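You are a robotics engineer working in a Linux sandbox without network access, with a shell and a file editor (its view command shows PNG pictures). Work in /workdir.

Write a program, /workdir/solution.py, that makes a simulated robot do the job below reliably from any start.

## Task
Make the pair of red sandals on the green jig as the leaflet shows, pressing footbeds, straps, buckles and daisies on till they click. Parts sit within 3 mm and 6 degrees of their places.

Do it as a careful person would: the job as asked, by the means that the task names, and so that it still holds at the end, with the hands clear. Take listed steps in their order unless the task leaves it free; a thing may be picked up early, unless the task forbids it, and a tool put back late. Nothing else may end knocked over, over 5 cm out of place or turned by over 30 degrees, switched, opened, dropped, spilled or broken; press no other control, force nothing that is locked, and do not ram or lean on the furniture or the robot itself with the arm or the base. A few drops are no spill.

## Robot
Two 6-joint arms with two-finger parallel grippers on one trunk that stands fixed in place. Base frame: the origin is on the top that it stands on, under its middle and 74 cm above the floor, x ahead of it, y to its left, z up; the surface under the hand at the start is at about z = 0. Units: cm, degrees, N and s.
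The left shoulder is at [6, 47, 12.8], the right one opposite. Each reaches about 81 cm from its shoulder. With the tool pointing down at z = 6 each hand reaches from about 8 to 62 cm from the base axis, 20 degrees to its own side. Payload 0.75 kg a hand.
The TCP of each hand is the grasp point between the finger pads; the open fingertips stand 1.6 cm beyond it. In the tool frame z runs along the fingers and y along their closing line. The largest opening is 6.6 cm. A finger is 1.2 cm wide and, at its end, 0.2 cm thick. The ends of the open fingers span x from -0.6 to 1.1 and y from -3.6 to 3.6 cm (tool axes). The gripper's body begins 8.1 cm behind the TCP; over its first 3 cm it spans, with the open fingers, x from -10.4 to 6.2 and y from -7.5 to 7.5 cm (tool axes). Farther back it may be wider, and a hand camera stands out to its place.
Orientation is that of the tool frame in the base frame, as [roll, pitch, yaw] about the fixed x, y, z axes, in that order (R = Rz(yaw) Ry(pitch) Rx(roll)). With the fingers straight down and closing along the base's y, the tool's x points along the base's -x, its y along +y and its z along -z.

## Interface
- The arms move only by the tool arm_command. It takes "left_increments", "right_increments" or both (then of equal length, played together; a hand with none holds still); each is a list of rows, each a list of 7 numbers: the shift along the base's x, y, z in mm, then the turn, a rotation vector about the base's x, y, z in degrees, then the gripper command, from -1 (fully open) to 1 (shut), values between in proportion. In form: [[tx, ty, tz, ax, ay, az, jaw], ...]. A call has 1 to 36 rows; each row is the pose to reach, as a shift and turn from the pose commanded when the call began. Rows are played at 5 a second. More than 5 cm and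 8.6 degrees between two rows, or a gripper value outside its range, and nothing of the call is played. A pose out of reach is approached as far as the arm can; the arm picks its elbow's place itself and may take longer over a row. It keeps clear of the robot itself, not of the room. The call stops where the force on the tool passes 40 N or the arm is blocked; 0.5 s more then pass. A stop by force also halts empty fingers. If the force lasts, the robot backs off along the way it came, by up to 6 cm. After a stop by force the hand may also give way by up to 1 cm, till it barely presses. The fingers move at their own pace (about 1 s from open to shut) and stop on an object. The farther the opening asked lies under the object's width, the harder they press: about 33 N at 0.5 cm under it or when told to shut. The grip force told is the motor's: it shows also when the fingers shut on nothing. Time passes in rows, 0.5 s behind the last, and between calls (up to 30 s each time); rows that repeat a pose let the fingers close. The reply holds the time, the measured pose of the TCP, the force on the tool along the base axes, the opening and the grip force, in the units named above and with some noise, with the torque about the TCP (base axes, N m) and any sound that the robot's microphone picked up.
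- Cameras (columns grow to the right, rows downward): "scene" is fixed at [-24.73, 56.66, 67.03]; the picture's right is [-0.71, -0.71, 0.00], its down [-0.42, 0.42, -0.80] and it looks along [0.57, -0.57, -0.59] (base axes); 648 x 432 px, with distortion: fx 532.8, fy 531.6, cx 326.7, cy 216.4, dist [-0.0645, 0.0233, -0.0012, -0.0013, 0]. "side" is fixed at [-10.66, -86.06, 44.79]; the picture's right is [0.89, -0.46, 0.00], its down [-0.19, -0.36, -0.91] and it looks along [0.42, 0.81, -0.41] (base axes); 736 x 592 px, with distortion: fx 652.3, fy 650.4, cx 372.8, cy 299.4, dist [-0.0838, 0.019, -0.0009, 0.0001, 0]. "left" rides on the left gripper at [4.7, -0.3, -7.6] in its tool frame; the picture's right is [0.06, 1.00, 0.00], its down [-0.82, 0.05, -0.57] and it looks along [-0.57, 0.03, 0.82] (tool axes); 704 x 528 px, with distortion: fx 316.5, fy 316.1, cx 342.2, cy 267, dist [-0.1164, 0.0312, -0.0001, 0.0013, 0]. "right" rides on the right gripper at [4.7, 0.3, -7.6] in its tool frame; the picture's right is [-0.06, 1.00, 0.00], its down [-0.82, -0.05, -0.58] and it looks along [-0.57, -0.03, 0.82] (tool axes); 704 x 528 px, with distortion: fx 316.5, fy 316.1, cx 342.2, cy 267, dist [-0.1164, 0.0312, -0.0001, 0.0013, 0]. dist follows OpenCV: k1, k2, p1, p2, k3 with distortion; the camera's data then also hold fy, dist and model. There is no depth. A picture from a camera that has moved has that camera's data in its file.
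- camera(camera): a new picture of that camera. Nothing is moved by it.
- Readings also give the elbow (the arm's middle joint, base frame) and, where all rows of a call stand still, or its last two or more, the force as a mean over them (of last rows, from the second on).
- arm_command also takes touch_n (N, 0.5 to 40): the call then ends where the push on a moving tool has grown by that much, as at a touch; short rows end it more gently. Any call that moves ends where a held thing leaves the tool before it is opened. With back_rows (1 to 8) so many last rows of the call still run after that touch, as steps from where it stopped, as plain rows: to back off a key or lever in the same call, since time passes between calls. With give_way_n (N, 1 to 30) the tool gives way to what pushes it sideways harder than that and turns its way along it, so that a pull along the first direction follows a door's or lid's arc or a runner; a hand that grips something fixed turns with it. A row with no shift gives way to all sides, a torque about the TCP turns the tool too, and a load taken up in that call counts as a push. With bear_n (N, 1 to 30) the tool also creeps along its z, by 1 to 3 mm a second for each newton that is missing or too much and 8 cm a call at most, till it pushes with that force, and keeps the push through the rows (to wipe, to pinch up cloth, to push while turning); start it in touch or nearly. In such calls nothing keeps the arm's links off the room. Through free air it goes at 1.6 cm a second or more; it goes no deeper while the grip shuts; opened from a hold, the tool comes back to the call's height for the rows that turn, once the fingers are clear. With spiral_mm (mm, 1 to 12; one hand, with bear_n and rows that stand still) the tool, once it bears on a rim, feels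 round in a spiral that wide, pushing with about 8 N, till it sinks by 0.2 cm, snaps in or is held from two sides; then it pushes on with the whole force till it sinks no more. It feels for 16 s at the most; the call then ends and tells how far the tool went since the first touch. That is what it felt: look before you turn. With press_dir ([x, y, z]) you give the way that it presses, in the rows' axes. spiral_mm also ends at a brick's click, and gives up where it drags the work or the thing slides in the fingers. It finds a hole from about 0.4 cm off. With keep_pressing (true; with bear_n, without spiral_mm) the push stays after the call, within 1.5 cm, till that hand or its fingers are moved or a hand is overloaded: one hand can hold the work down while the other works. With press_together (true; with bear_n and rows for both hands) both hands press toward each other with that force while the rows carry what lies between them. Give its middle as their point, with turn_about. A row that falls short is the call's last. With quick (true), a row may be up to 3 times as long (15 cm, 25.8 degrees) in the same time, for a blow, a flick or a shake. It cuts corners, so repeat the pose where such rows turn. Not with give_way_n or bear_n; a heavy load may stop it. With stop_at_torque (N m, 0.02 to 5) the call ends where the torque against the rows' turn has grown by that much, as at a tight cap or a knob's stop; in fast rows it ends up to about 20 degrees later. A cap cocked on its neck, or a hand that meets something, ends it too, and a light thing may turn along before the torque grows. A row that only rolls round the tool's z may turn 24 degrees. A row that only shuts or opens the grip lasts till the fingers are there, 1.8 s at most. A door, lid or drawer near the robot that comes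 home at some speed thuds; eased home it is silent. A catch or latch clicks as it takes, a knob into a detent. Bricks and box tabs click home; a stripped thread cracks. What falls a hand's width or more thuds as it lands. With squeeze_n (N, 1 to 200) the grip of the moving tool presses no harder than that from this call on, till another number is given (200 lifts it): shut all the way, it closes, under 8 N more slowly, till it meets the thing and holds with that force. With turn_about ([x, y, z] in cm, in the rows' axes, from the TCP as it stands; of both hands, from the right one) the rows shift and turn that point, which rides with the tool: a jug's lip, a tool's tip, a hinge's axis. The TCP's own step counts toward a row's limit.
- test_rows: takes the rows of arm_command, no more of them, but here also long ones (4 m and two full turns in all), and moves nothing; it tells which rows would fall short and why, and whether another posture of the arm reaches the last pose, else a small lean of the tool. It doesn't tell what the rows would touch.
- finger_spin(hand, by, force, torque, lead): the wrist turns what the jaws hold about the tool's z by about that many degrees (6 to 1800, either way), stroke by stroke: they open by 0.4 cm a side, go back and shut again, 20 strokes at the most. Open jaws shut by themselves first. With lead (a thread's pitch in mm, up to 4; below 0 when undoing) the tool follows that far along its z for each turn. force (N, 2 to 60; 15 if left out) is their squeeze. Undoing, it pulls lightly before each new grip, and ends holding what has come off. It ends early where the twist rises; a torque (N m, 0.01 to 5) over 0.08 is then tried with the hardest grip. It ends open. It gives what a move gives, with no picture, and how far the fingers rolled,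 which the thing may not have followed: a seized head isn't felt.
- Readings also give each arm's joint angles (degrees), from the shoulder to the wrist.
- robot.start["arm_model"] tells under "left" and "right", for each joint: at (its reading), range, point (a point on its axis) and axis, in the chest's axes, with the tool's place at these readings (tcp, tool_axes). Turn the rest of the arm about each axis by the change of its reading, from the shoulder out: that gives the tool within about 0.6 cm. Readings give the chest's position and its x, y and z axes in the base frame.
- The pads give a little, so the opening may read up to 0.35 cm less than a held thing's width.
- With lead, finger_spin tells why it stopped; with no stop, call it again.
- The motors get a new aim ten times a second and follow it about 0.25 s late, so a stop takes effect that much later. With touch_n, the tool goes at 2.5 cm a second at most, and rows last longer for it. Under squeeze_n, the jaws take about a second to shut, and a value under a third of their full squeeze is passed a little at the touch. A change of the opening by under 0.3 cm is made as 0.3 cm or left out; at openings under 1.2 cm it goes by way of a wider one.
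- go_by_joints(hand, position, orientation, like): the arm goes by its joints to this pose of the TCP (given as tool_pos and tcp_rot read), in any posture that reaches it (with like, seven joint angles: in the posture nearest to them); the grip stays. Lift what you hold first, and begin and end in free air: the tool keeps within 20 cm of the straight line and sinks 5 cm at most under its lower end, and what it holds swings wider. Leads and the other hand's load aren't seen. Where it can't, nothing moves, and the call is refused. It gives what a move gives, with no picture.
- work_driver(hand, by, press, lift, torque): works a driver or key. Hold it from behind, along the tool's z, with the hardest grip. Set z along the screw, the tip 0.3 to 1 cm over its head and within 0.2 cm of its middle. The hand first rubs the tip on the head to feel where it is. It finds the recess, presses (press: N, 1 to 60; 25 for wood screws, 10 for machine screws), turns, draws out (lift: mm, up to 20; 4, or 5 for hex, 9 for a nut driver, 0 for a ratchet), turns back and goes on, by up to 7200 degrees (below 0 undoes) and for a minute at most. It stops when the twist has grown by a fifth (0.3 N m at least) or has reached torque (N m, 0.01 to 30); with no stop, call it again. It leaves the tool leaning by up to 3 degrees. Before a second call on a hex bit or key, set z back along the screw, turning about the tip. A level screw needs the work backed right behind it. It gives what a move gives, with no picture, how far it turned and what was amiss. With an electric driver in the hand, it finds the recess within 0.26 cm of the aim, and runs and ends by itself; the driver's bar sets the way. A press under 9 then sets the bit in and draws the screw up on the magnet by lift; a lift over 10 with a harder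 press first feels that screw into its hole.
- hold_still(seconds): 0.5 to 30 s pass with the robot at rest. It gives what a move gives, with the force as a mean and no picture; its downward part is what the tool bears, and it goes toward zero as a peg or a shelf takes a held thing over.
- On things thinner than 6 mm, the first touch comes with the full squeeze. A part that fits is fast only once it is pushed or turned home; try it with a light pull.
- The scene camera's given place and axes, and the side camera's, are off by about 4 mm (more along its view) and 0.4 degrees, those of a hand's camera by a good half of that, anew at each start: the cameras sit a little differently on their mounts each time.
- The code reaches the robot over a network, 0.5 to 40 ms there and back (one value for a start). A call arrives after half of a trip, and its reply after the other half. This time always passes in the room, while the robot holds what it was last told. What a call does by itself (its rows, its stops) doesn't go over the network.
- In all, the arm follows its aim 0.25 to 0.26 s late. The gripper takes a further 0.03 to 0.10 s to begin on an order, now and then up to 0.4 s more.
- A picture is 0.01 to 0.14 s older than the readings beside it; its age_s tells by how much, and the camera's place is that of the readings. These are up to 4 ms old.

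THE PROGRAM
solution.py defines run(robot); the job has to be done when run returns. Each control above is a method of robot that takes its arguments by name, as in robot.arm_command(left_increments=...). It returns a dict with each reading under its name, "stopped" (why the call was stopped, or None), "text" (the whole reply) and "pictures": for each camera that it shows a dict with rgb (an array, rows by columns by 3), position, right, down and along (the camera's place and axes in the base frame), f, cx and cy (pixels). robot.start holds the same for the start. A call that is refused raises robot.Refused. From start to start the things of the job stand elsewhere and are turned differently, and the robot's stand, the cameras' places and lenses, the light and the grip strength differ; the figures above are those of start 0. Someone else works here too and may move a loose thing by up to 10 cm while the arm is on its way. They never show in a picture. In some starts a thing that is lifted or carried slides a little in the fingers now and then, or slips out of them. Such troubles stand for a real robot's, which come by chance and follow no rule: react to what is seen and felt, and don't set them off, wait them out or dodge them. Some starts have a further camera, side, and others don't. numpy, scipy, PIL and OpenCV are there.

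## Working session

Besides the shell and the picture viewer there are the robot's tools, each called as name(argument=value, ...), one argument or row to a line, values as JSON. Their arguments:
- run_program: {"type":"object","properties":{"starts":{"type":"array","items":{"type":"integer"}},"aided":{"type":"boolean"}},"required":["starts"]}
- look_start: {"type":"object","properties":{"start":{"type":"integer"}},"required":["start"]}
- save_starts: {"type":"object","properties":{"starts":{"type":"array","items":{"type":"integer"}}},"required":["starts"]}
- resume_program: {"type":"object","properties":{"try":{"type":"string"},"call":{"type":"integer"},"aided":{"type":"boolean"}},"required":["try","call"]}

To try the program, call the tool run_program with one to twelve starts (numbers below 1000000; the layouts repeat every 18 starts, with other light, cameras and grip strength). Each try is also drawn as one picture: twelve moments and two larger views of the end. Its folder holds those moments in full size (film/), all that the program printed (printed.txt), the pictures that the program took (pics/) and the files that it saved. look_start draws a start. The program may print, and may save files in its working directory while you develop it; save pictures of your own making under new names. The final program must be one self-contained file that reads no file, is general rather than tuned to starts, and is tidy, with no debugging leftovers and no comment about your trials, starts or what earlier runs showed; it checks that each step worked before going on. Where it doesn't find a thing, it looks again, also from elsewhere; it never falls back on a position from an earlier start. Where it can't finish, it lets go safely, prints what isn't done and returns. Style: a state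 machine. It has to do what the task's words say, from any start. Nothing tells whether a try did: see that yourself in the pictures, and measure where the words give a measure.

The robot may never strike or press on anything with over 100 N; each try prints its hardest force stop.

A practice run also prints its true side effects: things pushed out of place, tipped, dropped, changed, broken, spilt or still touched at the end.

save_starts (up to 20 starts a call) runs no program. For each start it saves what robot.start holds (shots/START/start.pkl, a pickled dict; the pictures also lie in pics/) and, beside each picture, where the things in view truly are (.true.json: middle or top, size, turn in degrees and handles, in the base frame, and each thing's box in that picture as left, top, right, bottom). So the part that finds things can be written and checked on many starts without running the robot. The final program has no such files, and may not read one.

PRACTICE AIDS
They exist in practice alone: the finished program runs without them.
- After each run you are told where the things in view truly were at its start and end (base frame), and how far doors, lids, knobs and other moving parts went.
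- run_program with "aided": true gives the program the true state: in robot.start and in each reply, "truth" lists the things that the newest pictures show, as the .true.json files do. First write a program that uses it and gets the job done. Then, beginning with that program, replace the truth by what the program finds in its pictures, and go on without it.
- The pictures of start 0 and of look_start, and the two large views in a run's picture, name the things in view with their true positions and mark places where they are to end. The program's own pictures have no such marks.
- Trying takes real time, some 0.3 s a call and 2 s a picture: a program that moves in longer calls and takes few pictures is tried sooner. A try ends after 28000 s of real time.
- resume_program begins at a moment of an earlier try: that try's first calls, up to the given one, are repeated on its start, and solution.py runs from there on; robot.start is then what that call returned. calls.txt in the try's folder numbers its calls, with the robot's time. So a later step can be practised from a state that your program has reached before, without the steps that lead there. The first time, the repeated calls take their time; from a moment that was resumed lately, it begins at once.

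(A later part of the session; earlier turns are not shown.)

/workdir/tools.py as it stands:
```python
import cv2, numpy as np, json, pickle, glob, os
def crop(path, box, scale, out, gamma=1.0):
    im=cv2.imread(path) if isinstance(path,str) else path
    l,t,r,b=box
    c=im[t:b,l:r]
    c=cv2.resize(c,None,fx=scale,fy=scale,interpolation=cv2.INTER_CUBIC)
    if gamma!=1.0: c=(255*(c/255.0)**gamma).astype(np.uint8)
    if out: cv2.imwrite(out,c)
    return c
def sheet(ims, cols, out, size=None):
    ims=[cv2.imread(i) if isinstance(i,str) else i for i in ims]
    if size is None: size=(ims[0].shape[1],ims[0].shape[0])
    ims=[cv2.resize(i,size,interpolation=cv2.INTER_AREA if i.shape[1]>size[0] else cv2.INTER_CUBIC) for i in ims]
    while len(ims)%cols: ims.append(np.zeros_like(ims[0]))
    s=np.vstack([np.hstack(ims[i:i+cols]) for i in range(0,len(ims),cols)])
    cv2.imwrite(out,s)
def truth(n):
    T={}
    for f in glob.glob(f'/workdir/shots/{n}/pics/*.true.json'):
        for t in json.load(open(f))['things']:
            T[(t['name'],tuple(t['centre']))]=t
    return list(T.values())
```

View /workdir/tmp/b.png

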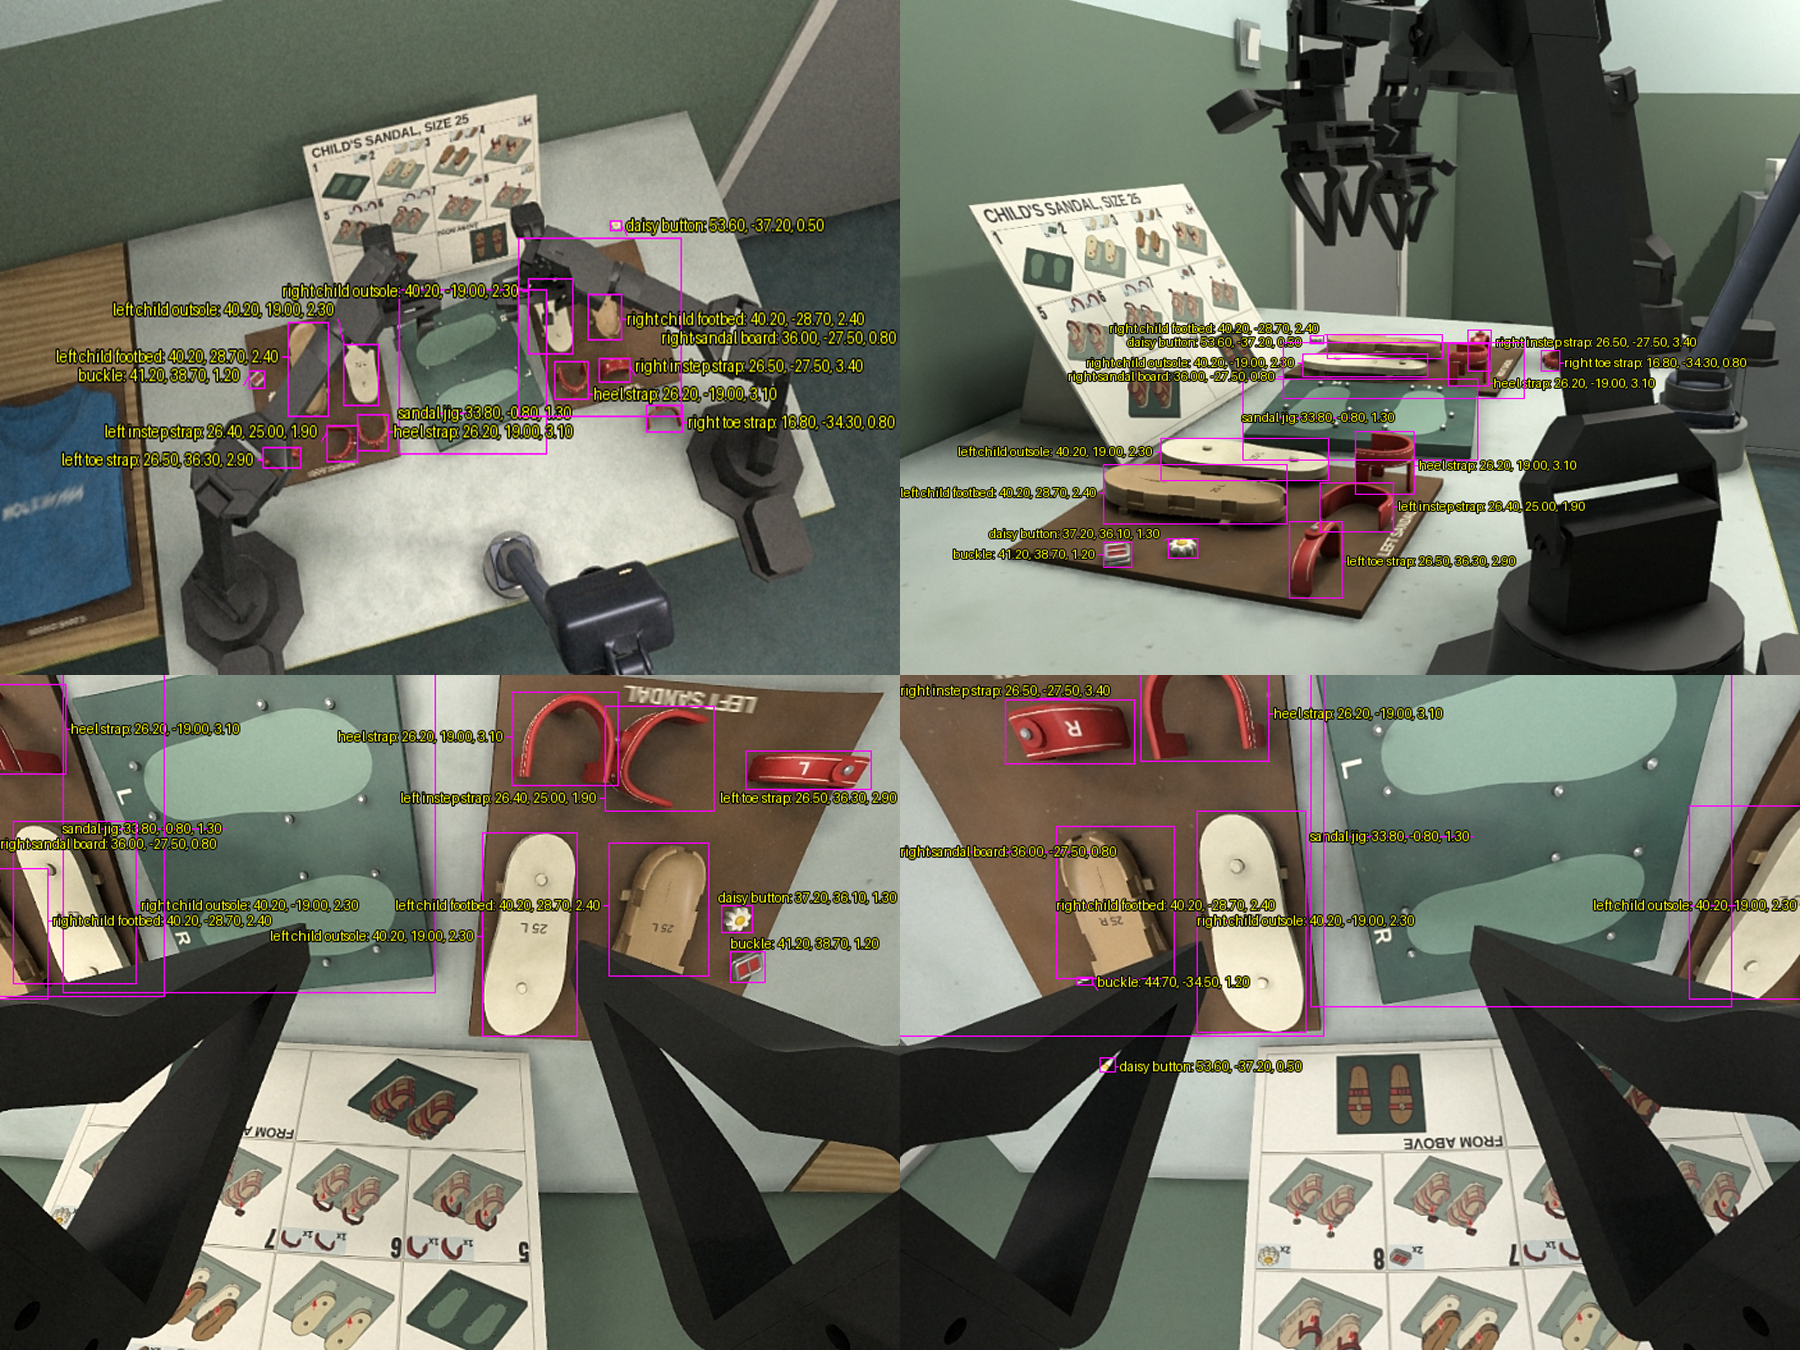

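```bash
cd /workdir; cat > solution.py <<'EOF'
import numpy as np, os, time, sys, pickle
from scipy.spatial.transform import Rotation as Rot
def pose(r,h):
    return np.array(r[h+'_tool_pos'],float), Rot.from_euler('xyz',r[h+'_tcp_rot'],degrees=True)
DOWN=Rot.from_euler('xyz',[180,0,180],degrees=True)
def ori(yaw=0,pitch=0,roll=0):
    return Rot.from_euler('z',yaw,degrees=True)*Rot.from_euler('y',-pitch,degrees=True)*Rot.from_euler('x',roll,degrees=True)*DOWN
def run(robot):
    print(os.getcwd(), os.listdir('.'), sys.argv, os.path.exists('/workdir/tools.py'))
    print([a for a in dir(robot) if not a.startswith('_')])
    st={'r':robot.start}
    print(robot.start.keys())
    print(robot.start.get('truth'))
    def move(h,p,R,jaw=-1):
        p0,R0=pose(st['r'],h)
        d=(np.array(p)-p0)*10; w=(R*R0.inv()).as_rotvec(degrees=True)
        n=int(max(2,np.ceil(np.linalg.norm(d)/30),np.ceil(np.linalg.norm(w)/7)))
        rows=[[*(d*k/n),*(w*k/n),jaw] for k in range(1,n+1)]
        t=time.time()
        r=robot.arm_command(**{h+'_increments':[[float(x) for x in q] for q in rows]})
        st['r']=r
        print('move',h,p,R.as_euler('xyz',degrees=True).round(1),'->',r[h+'_tool_pos'],r[h+'_tcp_rot'],r[h+'_wrist_force'],r['stopped'],list(r['pictures']),round(time.time()-t,2),r['t'])
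        return r
    def pic(c):
        t=time.time()
        r=robot.camera(camera=c)
        print('pic',c,round(time.time()-t,2),list(r.keys()) if c=='scene' else '')
        return r
    r=move('right',[30,-30,22],ori())
    print(r['text'])
    r=pic('scene'); print(r['text'])
    for p,o in (([42,10,20],ori(0,40)),([44,10,14],ori(0,50)),([44,-8,14],ori(0,50)),([44,0,10],ori(0,50)),([48,10,20],ori(0,55)),([48,-8,20],ori(0,55)),([35,0,20],ori(0,10))):
        move('left',p,o); pic('left')
    for p,o in (([38,24,14],ori(0,20)),([38,29,9],ori(0,20)),([45,29,9],ori(0,20)),([28,36,12],ori(0,10)),([24,36,7],ori(0,45)),([41,37,6],ori(0,10)),([27,22,10],ori(0,10))):
        move('left',p,o); pic('left')
    print(robot.test_rows(left_increments=[[0,0,100,0,0,90,-1],[400,0,100,0,0,170,-1]]))
EOF
```

```text
(no output)
```

run_program(
  starts=[14],
  aided=true,
)

```text
start 14: the program ran to its end; ended at 26 s after 31 calls; force stops 0; side effects: none; picture: runs/004_start14/film.png
truly, at the start (base frame, cm): sandal jig middle [33.8, -0.8, 1.3], turned 9.0 degrees; left child outsole middle [40.2, 19.0, 2.3], turned -90.0 degrees; right child outsole middle [40.2, -19.0, 2.3], turned -90.0 degrees; left child footbed middle [40.2, 28.7, 2.4], turned -90.0 degrees; heel strap middle [26.2, 19.0, 3.1], turned -90.0 degrees; left instep strap middle [26.4, 25.0, 1.9], turned -9.0 degrees; buckle middle [41.2, 38.7, 1.2], turned 123.0 degrees; left toe strap middle [26.5, 36.3, 2.9], turned -90.0 degrees; daisy button middle [37.2, 36.1, 1.3], turned 160.0 degrees; right child footbed middle [40.2, -28.7, 2.4], turned -90.0 degrees; heel strap middle [26.2, -19.0, 3.1], turned -90.0 degrees; right instep strap middle [26.5, -27.5, 3.4],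 turned -90.0 degrees; buckle middle [44.7, -34.5, 1.2], turned 167.0 degrees; right toe strap middle [16.8, -34.3, 0.8], turned 82.0 degrees; daisy button middle [53.6, -37.2, 0.5], turned 168.0 degrees; right sandal board middle [36.0, -27.5, 0.8], turned -90.0 degrees
truly, at the end (base frame, cm): sandal jig middle [33.8, -0.8, 1.3], turned 9.0 degrees; left child outsole middle [40.2, 19.0, 2.3], turned -90.0 degrees; right child outsole middle [40.2, -19.0, 2.3], turned -90.0 degrees; left child footbed middle [40.2, 28.7, 2.4], turned -90.0 degrees; heel strap middle [26.2, 19.0, 3.1], turned -90.0 degrees; left instep strap middle [26.4, 25.0, 1.9], turned -9.0 degrees; buckle middle [41.2, 38.7, 1.2], turned 123.0 degrees; left toe strap middle [26.5, 36.3, 2.9], turned -90.0 degrees; daisy button middle [37.2, 36.1, 1.3], turned 160.0 degrees; right child footbed middle [40.2, -28.7, 2.4], turned -90.0 degrees; heel strap middle [26.2, -19.0, 3.1], turned -90.0 degrees; right instep strap middle [26.5, -27.5, 3.4], turned -90.0 degrees; buckle middle [44.7, -34.5, 1.2], turned 167.0 degrees; right toe strap middle [16.8, -34.3, 0.8], turned 82.0 degrees; daisy button middle [53.6, -37.2, 0.5], turned 168.0 degrees; left sandal board middle [36.0, 27.5, 0.8], turned -90.0 degrees
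uld fall short: row 2 (row 2: joint 5 at its end (1 is at the shoulder); short by 17.3 cm and 35.0 degrees; no clear posture reaches the last pose from here)', 'left hand would fall short': 'row 2 (row 2: joint 5 at its end (1 is at the shoulder); short by 17.3 cm and 35.0 degrees; no clear posture reaches the last pose from here)', 'truth': [{'name': 'sandal jig', 'centre': [33.8, -0.8, 1.3], 'size': [23.0, 21.5, 2.5], 'yaw': 9.0, 'tilt': 0, 'foot_top_z': [0.0, 2.5]}, {'name': 'left child outsole', 'centre': [40.2, 19.0, 2.3], 'size': [6.4, 16.7, 1.5], 'yaw': -90.0, 'tilt': 0, 'foot_top_z': [1.5, 3.0]}, {'name': 'right child outsole', 'centre': [40.2, -19.0, 2.3], 'size': [6.4, 16.7, 1.5], 'yaw': -90.0, 'tilt': 0, 'foot_top_z': [1.5, 3.0]}, {'name': 'left child footbed', 'centre': [40.2, 28.7, 2.4], 'size': [6.2, 16.5, 1.7], 'yaw': -90.0, 'tilt': 0, 'foot_top_z': [1.5, 3.2]}, {'name': 'heel strap', 'centre': [26.2, 19.0, 3.1], 'size': [5.1, 4.4, 4.6], 'yaw': -90.0, 'tilt': 0, 'foot_top_z': [0.8, 5.4]}, {'name': 'left instep strap', 'centre': [26.4, 25.0, 1.9], 'size': [5.4, 2.2, 5.3], 'yaw': -9.0, 'tilt': 90, 'foot_top_z': [0.8, 3.0]}, {'name': 'buckle', 'centre': [41.2, 38.7, 1.2], 'size': [2.4, 1.9, 0.8], 'yaw': 123.0, 'tilt': 0, 'foot_top_z': [0.8, 1.7]}, {'name': 'left toe strap', 'centre': [26.5, 36.3, 2.9], 'size': [6.4, 1.6, 4.3], 'yaw': -90.0, 'tilt': 0, 'foot_top_z': [0.8, 5.1]}, {'name': 'daisy button', 'centre': [37.2, 36.1, 1.3], 'size': [2.0, 2.0, 0.9], 'yaw': 160.0, 'tilt': 0, 'foot_top_z': [0.8, 1.7]}, {'name': 'right child footbed', 'centre': [40.2, -28.7, 2.4], 'size': [6.2, 16.5, 1.7], 'yaw': -90.0, 'tilt': 0, 'foot_top_z': [1.5, 3.2]}, {'name': 'heel strap', 'centre': [26.2, -19.0, 3.1], 'size': [5.1, 4.4, 4.6], 'yaw': -90.0, 'tilt': 0, 'foot_top_z':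 [0.8, 5.4]}, {'name': 'right instep strap', 'centre': [26.5, -27.5, 3.4], 'size': [5.4, 2.2, 5.3], 'yaw': -90.0, 'tilt': 0, 'foot_top_z': [0.8, 6.1]}, {'name': 'buckle', 'centre': [44.7, -34.5, 1.2], 'size': [2.4, 1.9, 0.8], 'yaw': 167.0, 'tilt': 0, 'foot_top_z': [0.8, 1.7]}, {'name': 'right toe strap', 'centre': [16.8, -34.3, 0.8], 'size': [6.4, 1.6, 4.3], 'yaw': 82.0, 'tilt': 90, 'foot_top_z': [0.0, 1.6]}, {'name': 'daisy button', 'centre': [53.6, -37.2, 0.5], 'size': [2.0, 2.0, 0.9], 'yaw': 168.0, 'tilt': 0, 'foot_top_z': [0.0, 0.9]}, {'name': 'left sandal board', 'centre': [36.0, 27.5, 0.8], 'size': [25.0, 28.0, 1.5], 'yaw': -90.0, 'tilt': 0, 'foot_top_z': [0.0, 1.5]}], 'pictures': {}}
```

```bash
cd /workdir; ls -R runs/004_start14 | head -100; cut -c1-600 runs/004_start14/printed.txt; cut -c1-200 runs/004_start14/calls.txt | head
```

```text
runs/004_start14:
calls.txt
film
film.png
pics
printed.txt
solution.py

runs/004_start14/film:
00_0s.png
01_2s.png
02_2s.png
03_8s.png
04_8s.png
05_14s.png
06_14s.png
07_21s.png
08_21s.png
09_26s.png
10_26s.png
11_26s.png

runs/004_start14/pics:
000_left.json
000_left.png
000_right.json
000_right.png
000_scene.json
000_scene.png
000_side.json
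000_side.png
002_scene.json
002_scene.png
004_left.json
004_left.png
006_left.json
006_left.png
008_left.json
008_left.png
011_left.json
011_left.png
013_left.json
013_left.png
015_left.json
015_left.png
018_left.json
018_left.png
020_left.json
020_left.png
022_left.json
022_left.png
024_left.json
024_left.png
027_left.json
027_left.png
029_left.json
029_left.png
031_left.json
031_left.png
034_left.json
034_left.png
['Refused', 'start']
dict_keys(['stopped', 'text', 't', 'left_tool_pos', 'left_tcp_rot', 'left_wrist_force', 'left_ft_torque', 'left_opening', 'left_gripper_force', 'left_joint angles', 'left_elbow', 'right_tool_pos', 'right_tcp_rot', 'right_wrist_force', 'right_ft_torque', 'right_opening', 'right_gripper_force', 'right_joint angles', 'right_elbow', 'chest position', 'chest axes', 'truth', 'pictures', 'arm_model'])
[{'name': 'sandal jig', 'centre': [33.8, -0.8, 1.3], 'size': [23.0, 21.5, 2.5], 'yaw': 9.0, 'tilt': 0, 'foot_top_z': [0.0, 2.5]}, {'name': 'left child outsole', 'centre': [40.2, 19.0, 2.3], 'size': [6.4, 16.7, 1.5], 'yaw': -90.0, 'tilt': 0, 'foot_top_z': [1.5, 3.0]}, {'name': 'right child outsole', 'centre': [40.2, -19.0, 2.3], 'size': [6.4, 16.7, 1.5], 'yaw': -90.0, 'tilt': 0, 'foot_top_z': [1.5, 3.0]}, {'name': 'left child footbed', 'centre': [40.2, 28.7, 2.4], 'size': [6.2, 16.5, 1.7], 'yaw': -90.0, 'tilt': 0, 'foot_top_z': [1.5, 3.2]}, {'name': 'heel strap', 'centre': [26.2, 19.0, 3.1], 's
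move right [30, -30, 22] [180.   0. 180.] -> [29.86, -29.73, 22.43] [179.8, -0.2, -179.9] [5.2, 5.9, 3.1] None [] 0.7 2.0
t: 2.0
left_tool_pos: [33.38, 11.32, 24.34]
left_tcp_rot: [179.4, -0.5, 179.7]
left_wrist_force: [3.1, -6.0, 3.2]
left_ft_torque: [0.19, 0.1, 0.01]
left_opening: 6.59
left_gripper_force: 0.0
left_joint angles: [52.5, 19.6, 0.0, 60.3, 0.1, 100.9, 52.1]
left_elbow: [15.6, 34.61, 39.1]
right_tool_pos: [29.86, -29.73, 22.43]
right_tcp_rot: [179.8, -0.2, -179.9]
right_wrist_force: [5.2, 5.9, 3.1]
right_ft_torque: [-0.24, 0.16, -0.01]
right_opening: 6.59
right_gripper_force: 0.0
right_joint angles: [35.7, -12.2, 0.0, 104.0, 0.3, 88.2, 35.5]
right_elbow: [5.61, -47.31, 43.41]
right joints allow a turn about the tool's z of: [140.0, -210.0]
chest position: [-0.01, -0.01, 12.78]
chest axes: [[1.0, 0.0, 0.0], [0.0, 1.0, 0.0], [0.0, 0.0, 1.0]]
pic scene 0.65 ['stopped', 'text', 'taken', 'truth', 'pictures']
taken
move left [42, 10, 20] [180.  40. 180.] -> [41.94, 10.19, 19.15] [179.1, 39.2, 179.2] [7.4, -11.2, 1.4] None [] 0.61 3.8
pic left 0.78 
move left [44, 10, 14] [180.  50. 180.] -> [43.89, 10.23, 15.15] [-178.2, 50.5, -178.6] [0.5, -0.7, 3.9] None [] 0.35 4.7
pic left 0.75 
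move left [44, -8, 14] [180.  50. 180.] -> [43.92, -7.55, 13.46] [178.7, 50.5, 178.6] [-2.8, 8.6, 1.2] None [] 0.78 7.0
pic left 0.75 
move left [44, 0, 10] [180.  50. 180.] -> [43.91, 0.15, 8.62] [178.6, 49.1, 178.9] [6.4, -14.8, -2.8] None [] 0.61 8.4
pic left 1.02 
move left [48, 10, 20] [180.  55. 180.] -> [48.31, 9.72, 20.75] [-179.5, 54.9, -179.6] [6.8, -11.8, 0.3] None [] 0.61 10.1
pic left 0.82 
move left [48, -8, 20] [180.  55. 180.] -> [48.1, -4.66, 20.76] [-178.9, 55.6, -179.4] [-3.3, 7.4, 0.7] None [] 0.62 12.0
pic left 0.7 
move left [35, 0, 20] [180.  10. 180.] -> [34.92, -0.38, 19.01] [178.8, 10.0, 180.0] [8.9, -17.7, 3.1] None [] 0.63 13.9
pic left 1.07 
move left [38, 24, 14] [180.  20. 180.] -> [37.72, 24.34, 15.06] [-178.8, 19.5, -179.1] [6.4, -6.4, 0.7] None [] 0.81 16.3
pic left 0.79 
move left [38, 29, 9] [180.  20. 180.] -> [37.94, 29.06, 9.47] [-179.4, 20.1, -179.8] [5.5, -5.2, 0.2] None [] 0.44 17.4
pic left 0.78 
move left [45, 29, 9] [180.  20. 180.] -> [44.64, 29.19, 8.89] [-179.8, 20.4, 179.8] [-7.0, 3.3, 0.0] None [] 0.48 18.6
pic left 0.73 
move left [28, 36, 12] [180.  10. 180.] -> [28.61, 35.91, 12.24] [179.9, 10.1, 179.7] [6.7, -3.6, -0.3] None [] 0.75 20.6
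pic left 1.05 
move left [24, 36, 7] [180.  45. 180.] -> [23.95, 35.92, 7.29] [-179.2, 45.0, -179.1] [2.2, -0.6, 4.4] None [] 0.68 22.2
pic left 0.77 
move left [41, 37, 6] [180.  10. 180.] -> [40.59, 37.07, 5.44] [179.7, 10.0, 179.6] [-6.5, 2.4, -0.9] None [] 0.72 24.0
pic left 0.73 
move left [27, 22, 10] [180.  10. 180.] -> [27.1, 22.34, 9.5] [178.9, 9.5, 179.6] [0.3, 0.5, -5.3] None [] 0.77 25.9
pic left 0.98 
{'stopped': None, 'text': 'left hand would fall short: row 2 (row 2: joint 5 at its end (1 is at the shoulder); short by 17.3 cm and 35.0 degrees; no clear posture reaches the last pose from here)', 'left hand would fall short': 'row 2 (row 2: joint 5 at its end (1 is at the shoulder); short by 17.3 cm and 35.0 degrees; no clear posture reaches the last pose from here)', 'truth': [{'name': 'sandal jig', 'centre': [33.8, -0.8, 1.3], 'size': [23.0, 21.5, 2.5], 'yaw': 9.0, 'tilt': 0, 'foot_top_z': [0.0, 2.5]}, {'name': 'left child outsole', 'centre': [40.2, 19.0, 2.3], 'size': [6.4, 16.7, 1.5], '
1 2.0 s arm_command
2 2.0 s camera
3 3.8 s arm_command
4 3.8 s camera
5 4.7 s arm_command
6 4.8 s camera
7 7.0 s arm_command
8 7.0 s camera
9 8.4 s arm_command
10 8.4 s camera
```

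```bash
cd /workdir; python3 -c "
from tools import *
import glob
F=sorted(glob.glob('runs/004_start14/pics/0[0-3]*_left.png'))[1:]
ims=[cv2.rotate(cv2.imread(f),cv2.ROTATE_180) for f in F]
sheet(ims[:6],3,'tmp/a.png')
sheet([cv2.imread(f) for f in F[6:]],3,'tmp/b.png')
"
```

```text
(no output)
```

View /workdir/tmp/a.png

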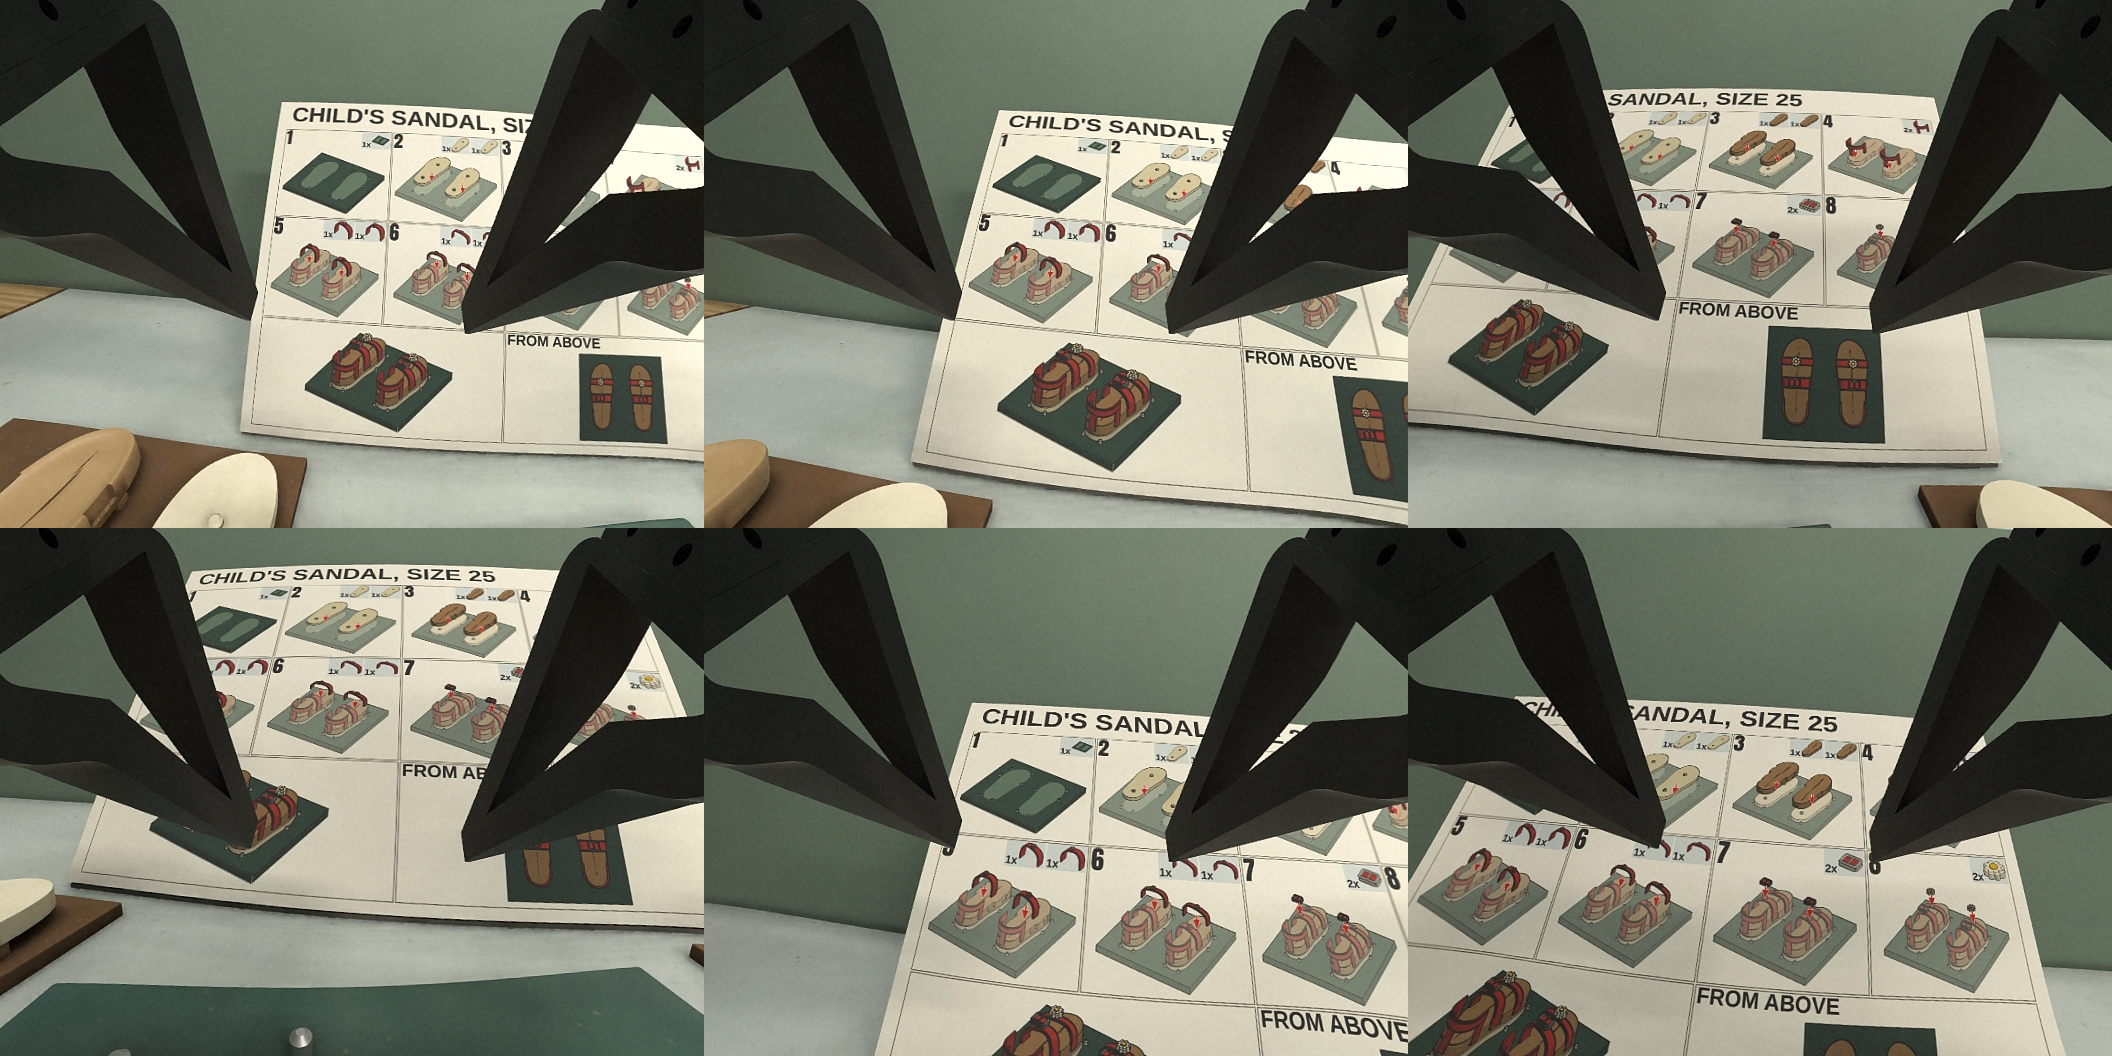

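View /workdir/tmp/b.png

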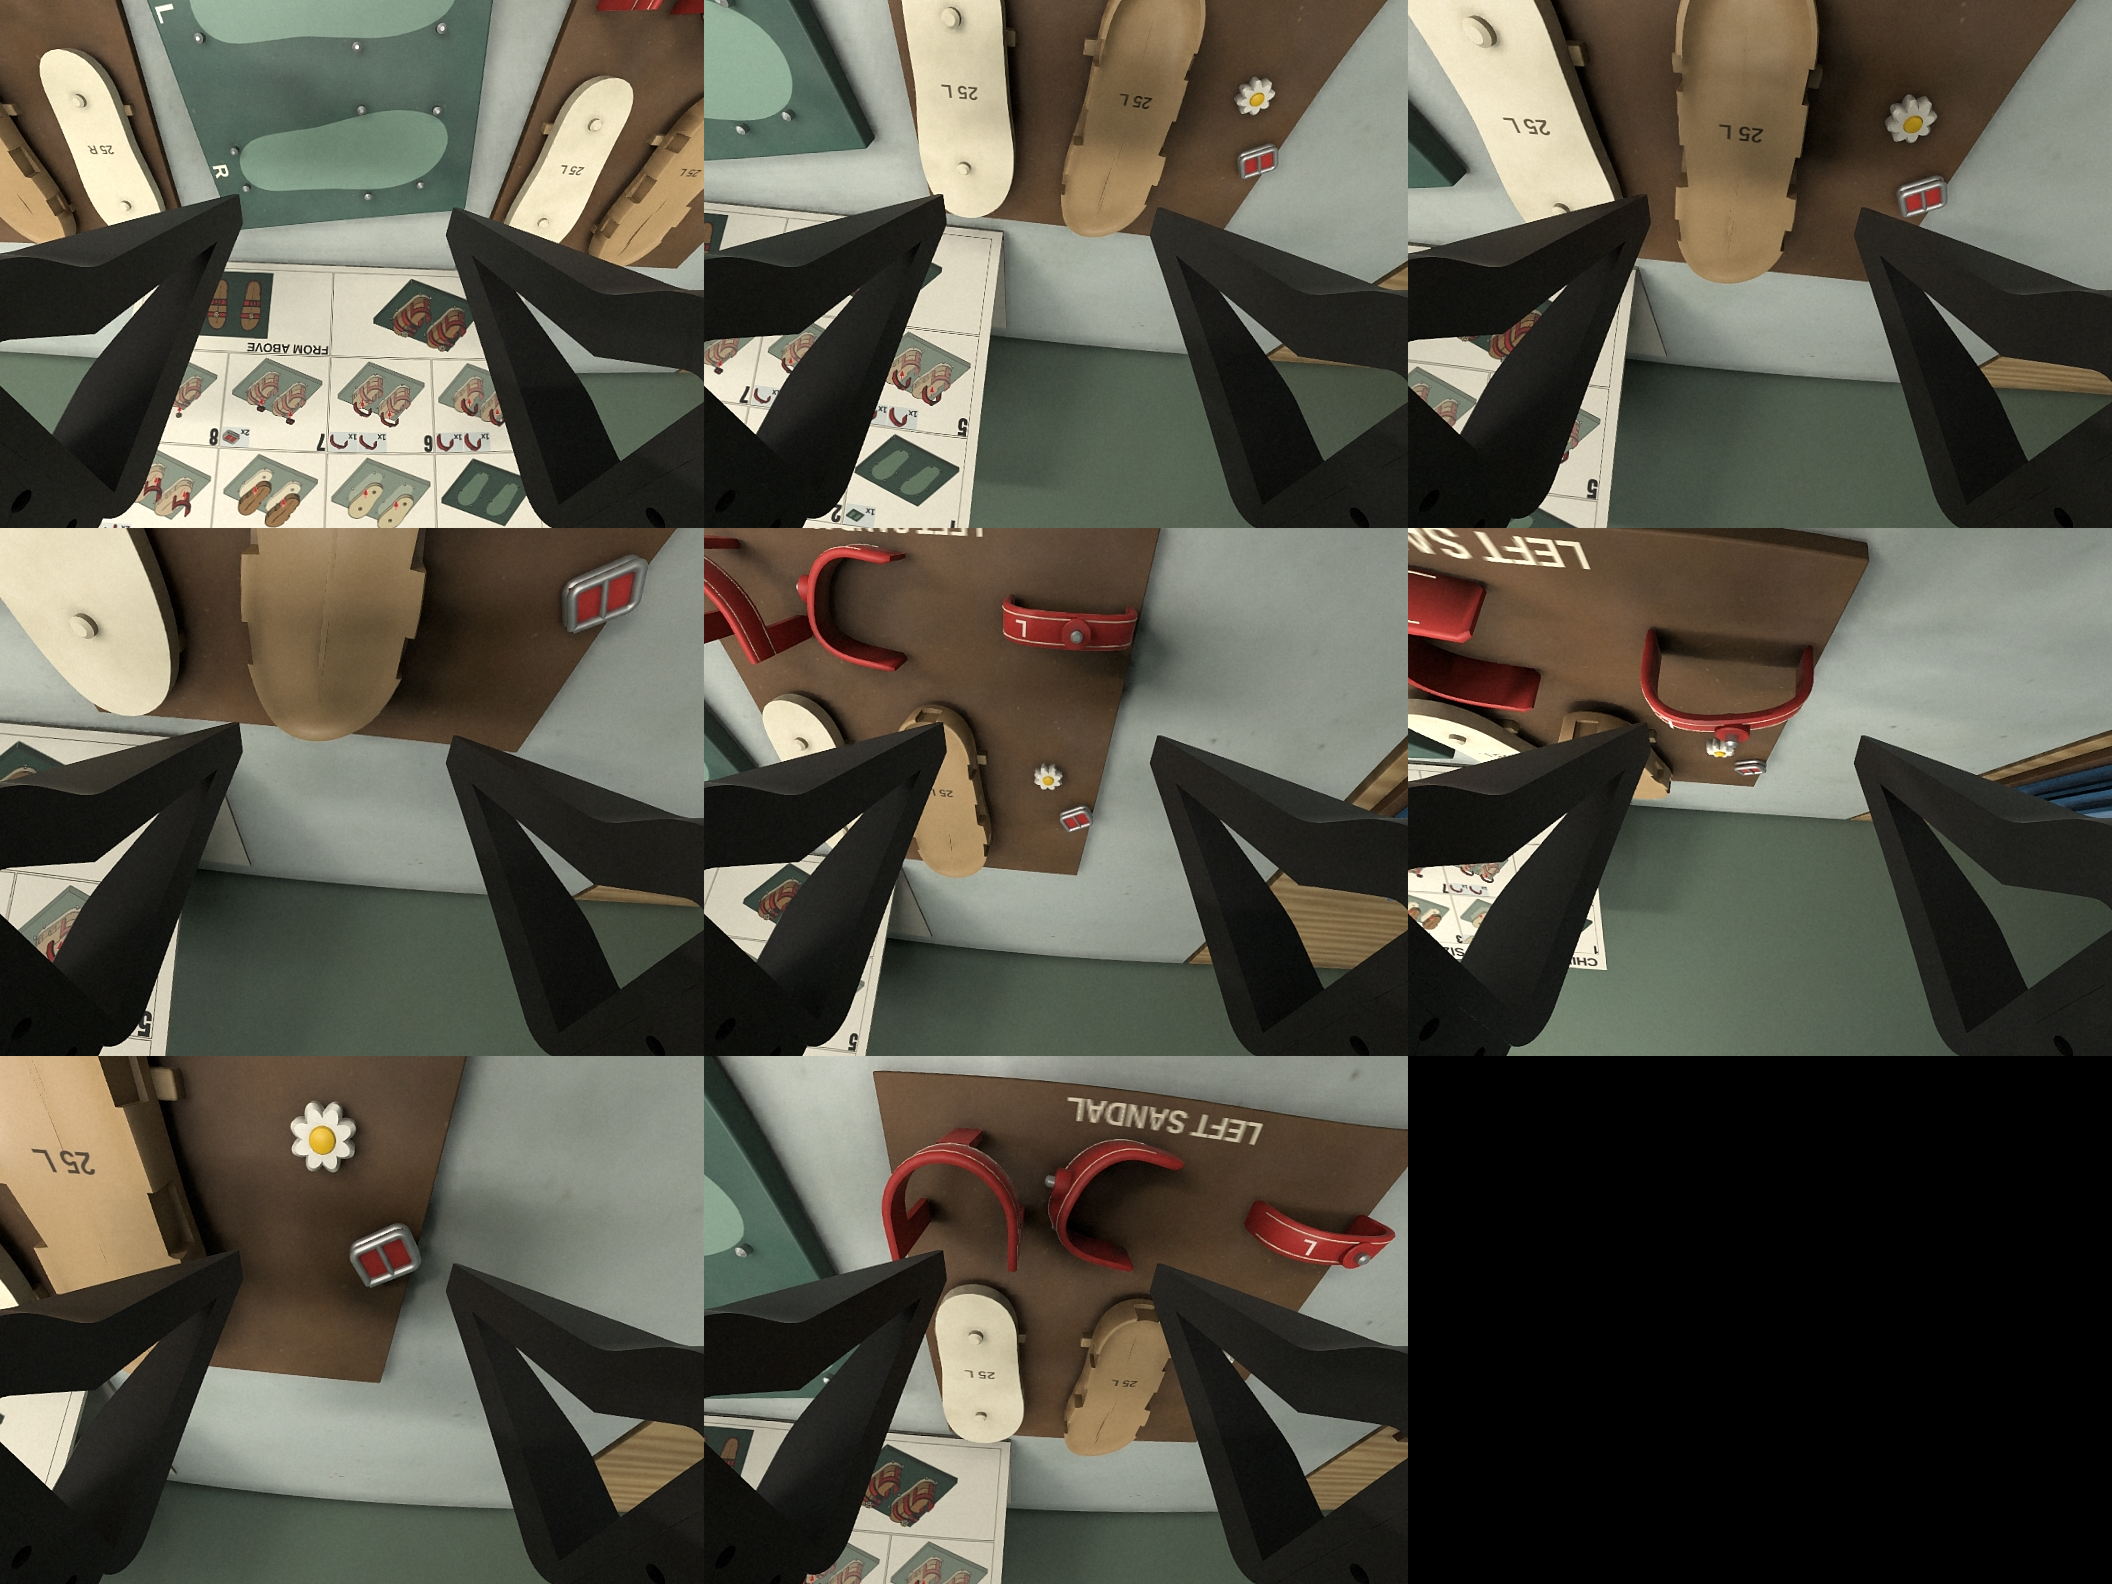

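```bash
cd /workdir; python3 -c "
from tools import *
import glob
F=sorted(glob.glob('runs/004_start14/pics/0[0-3]*_left.png'))[1:]
ims=[cv2.rotate(cv2.imread(f),cv2.ROTATE_180) for f in F]
a=crop(ims[1],(280,330,500,480),4,None,0.7); b=crop(ims[2],(310,310,530,460),4,None,0.7)
c=crop(ims[4],(210,310,430,460),4,None,0.7); d=crop(ims[5],(290,310,510,460),4,None,0.7)
e=crop(ims[2],(330,100,550,250),4,None,0.7); f=crop(ims[5],(440,200,660,350),4,None,0.7)
sheet([a,b,c,d,e,f],2,'tmp/a.png')
"
```

```text
(no output)
```

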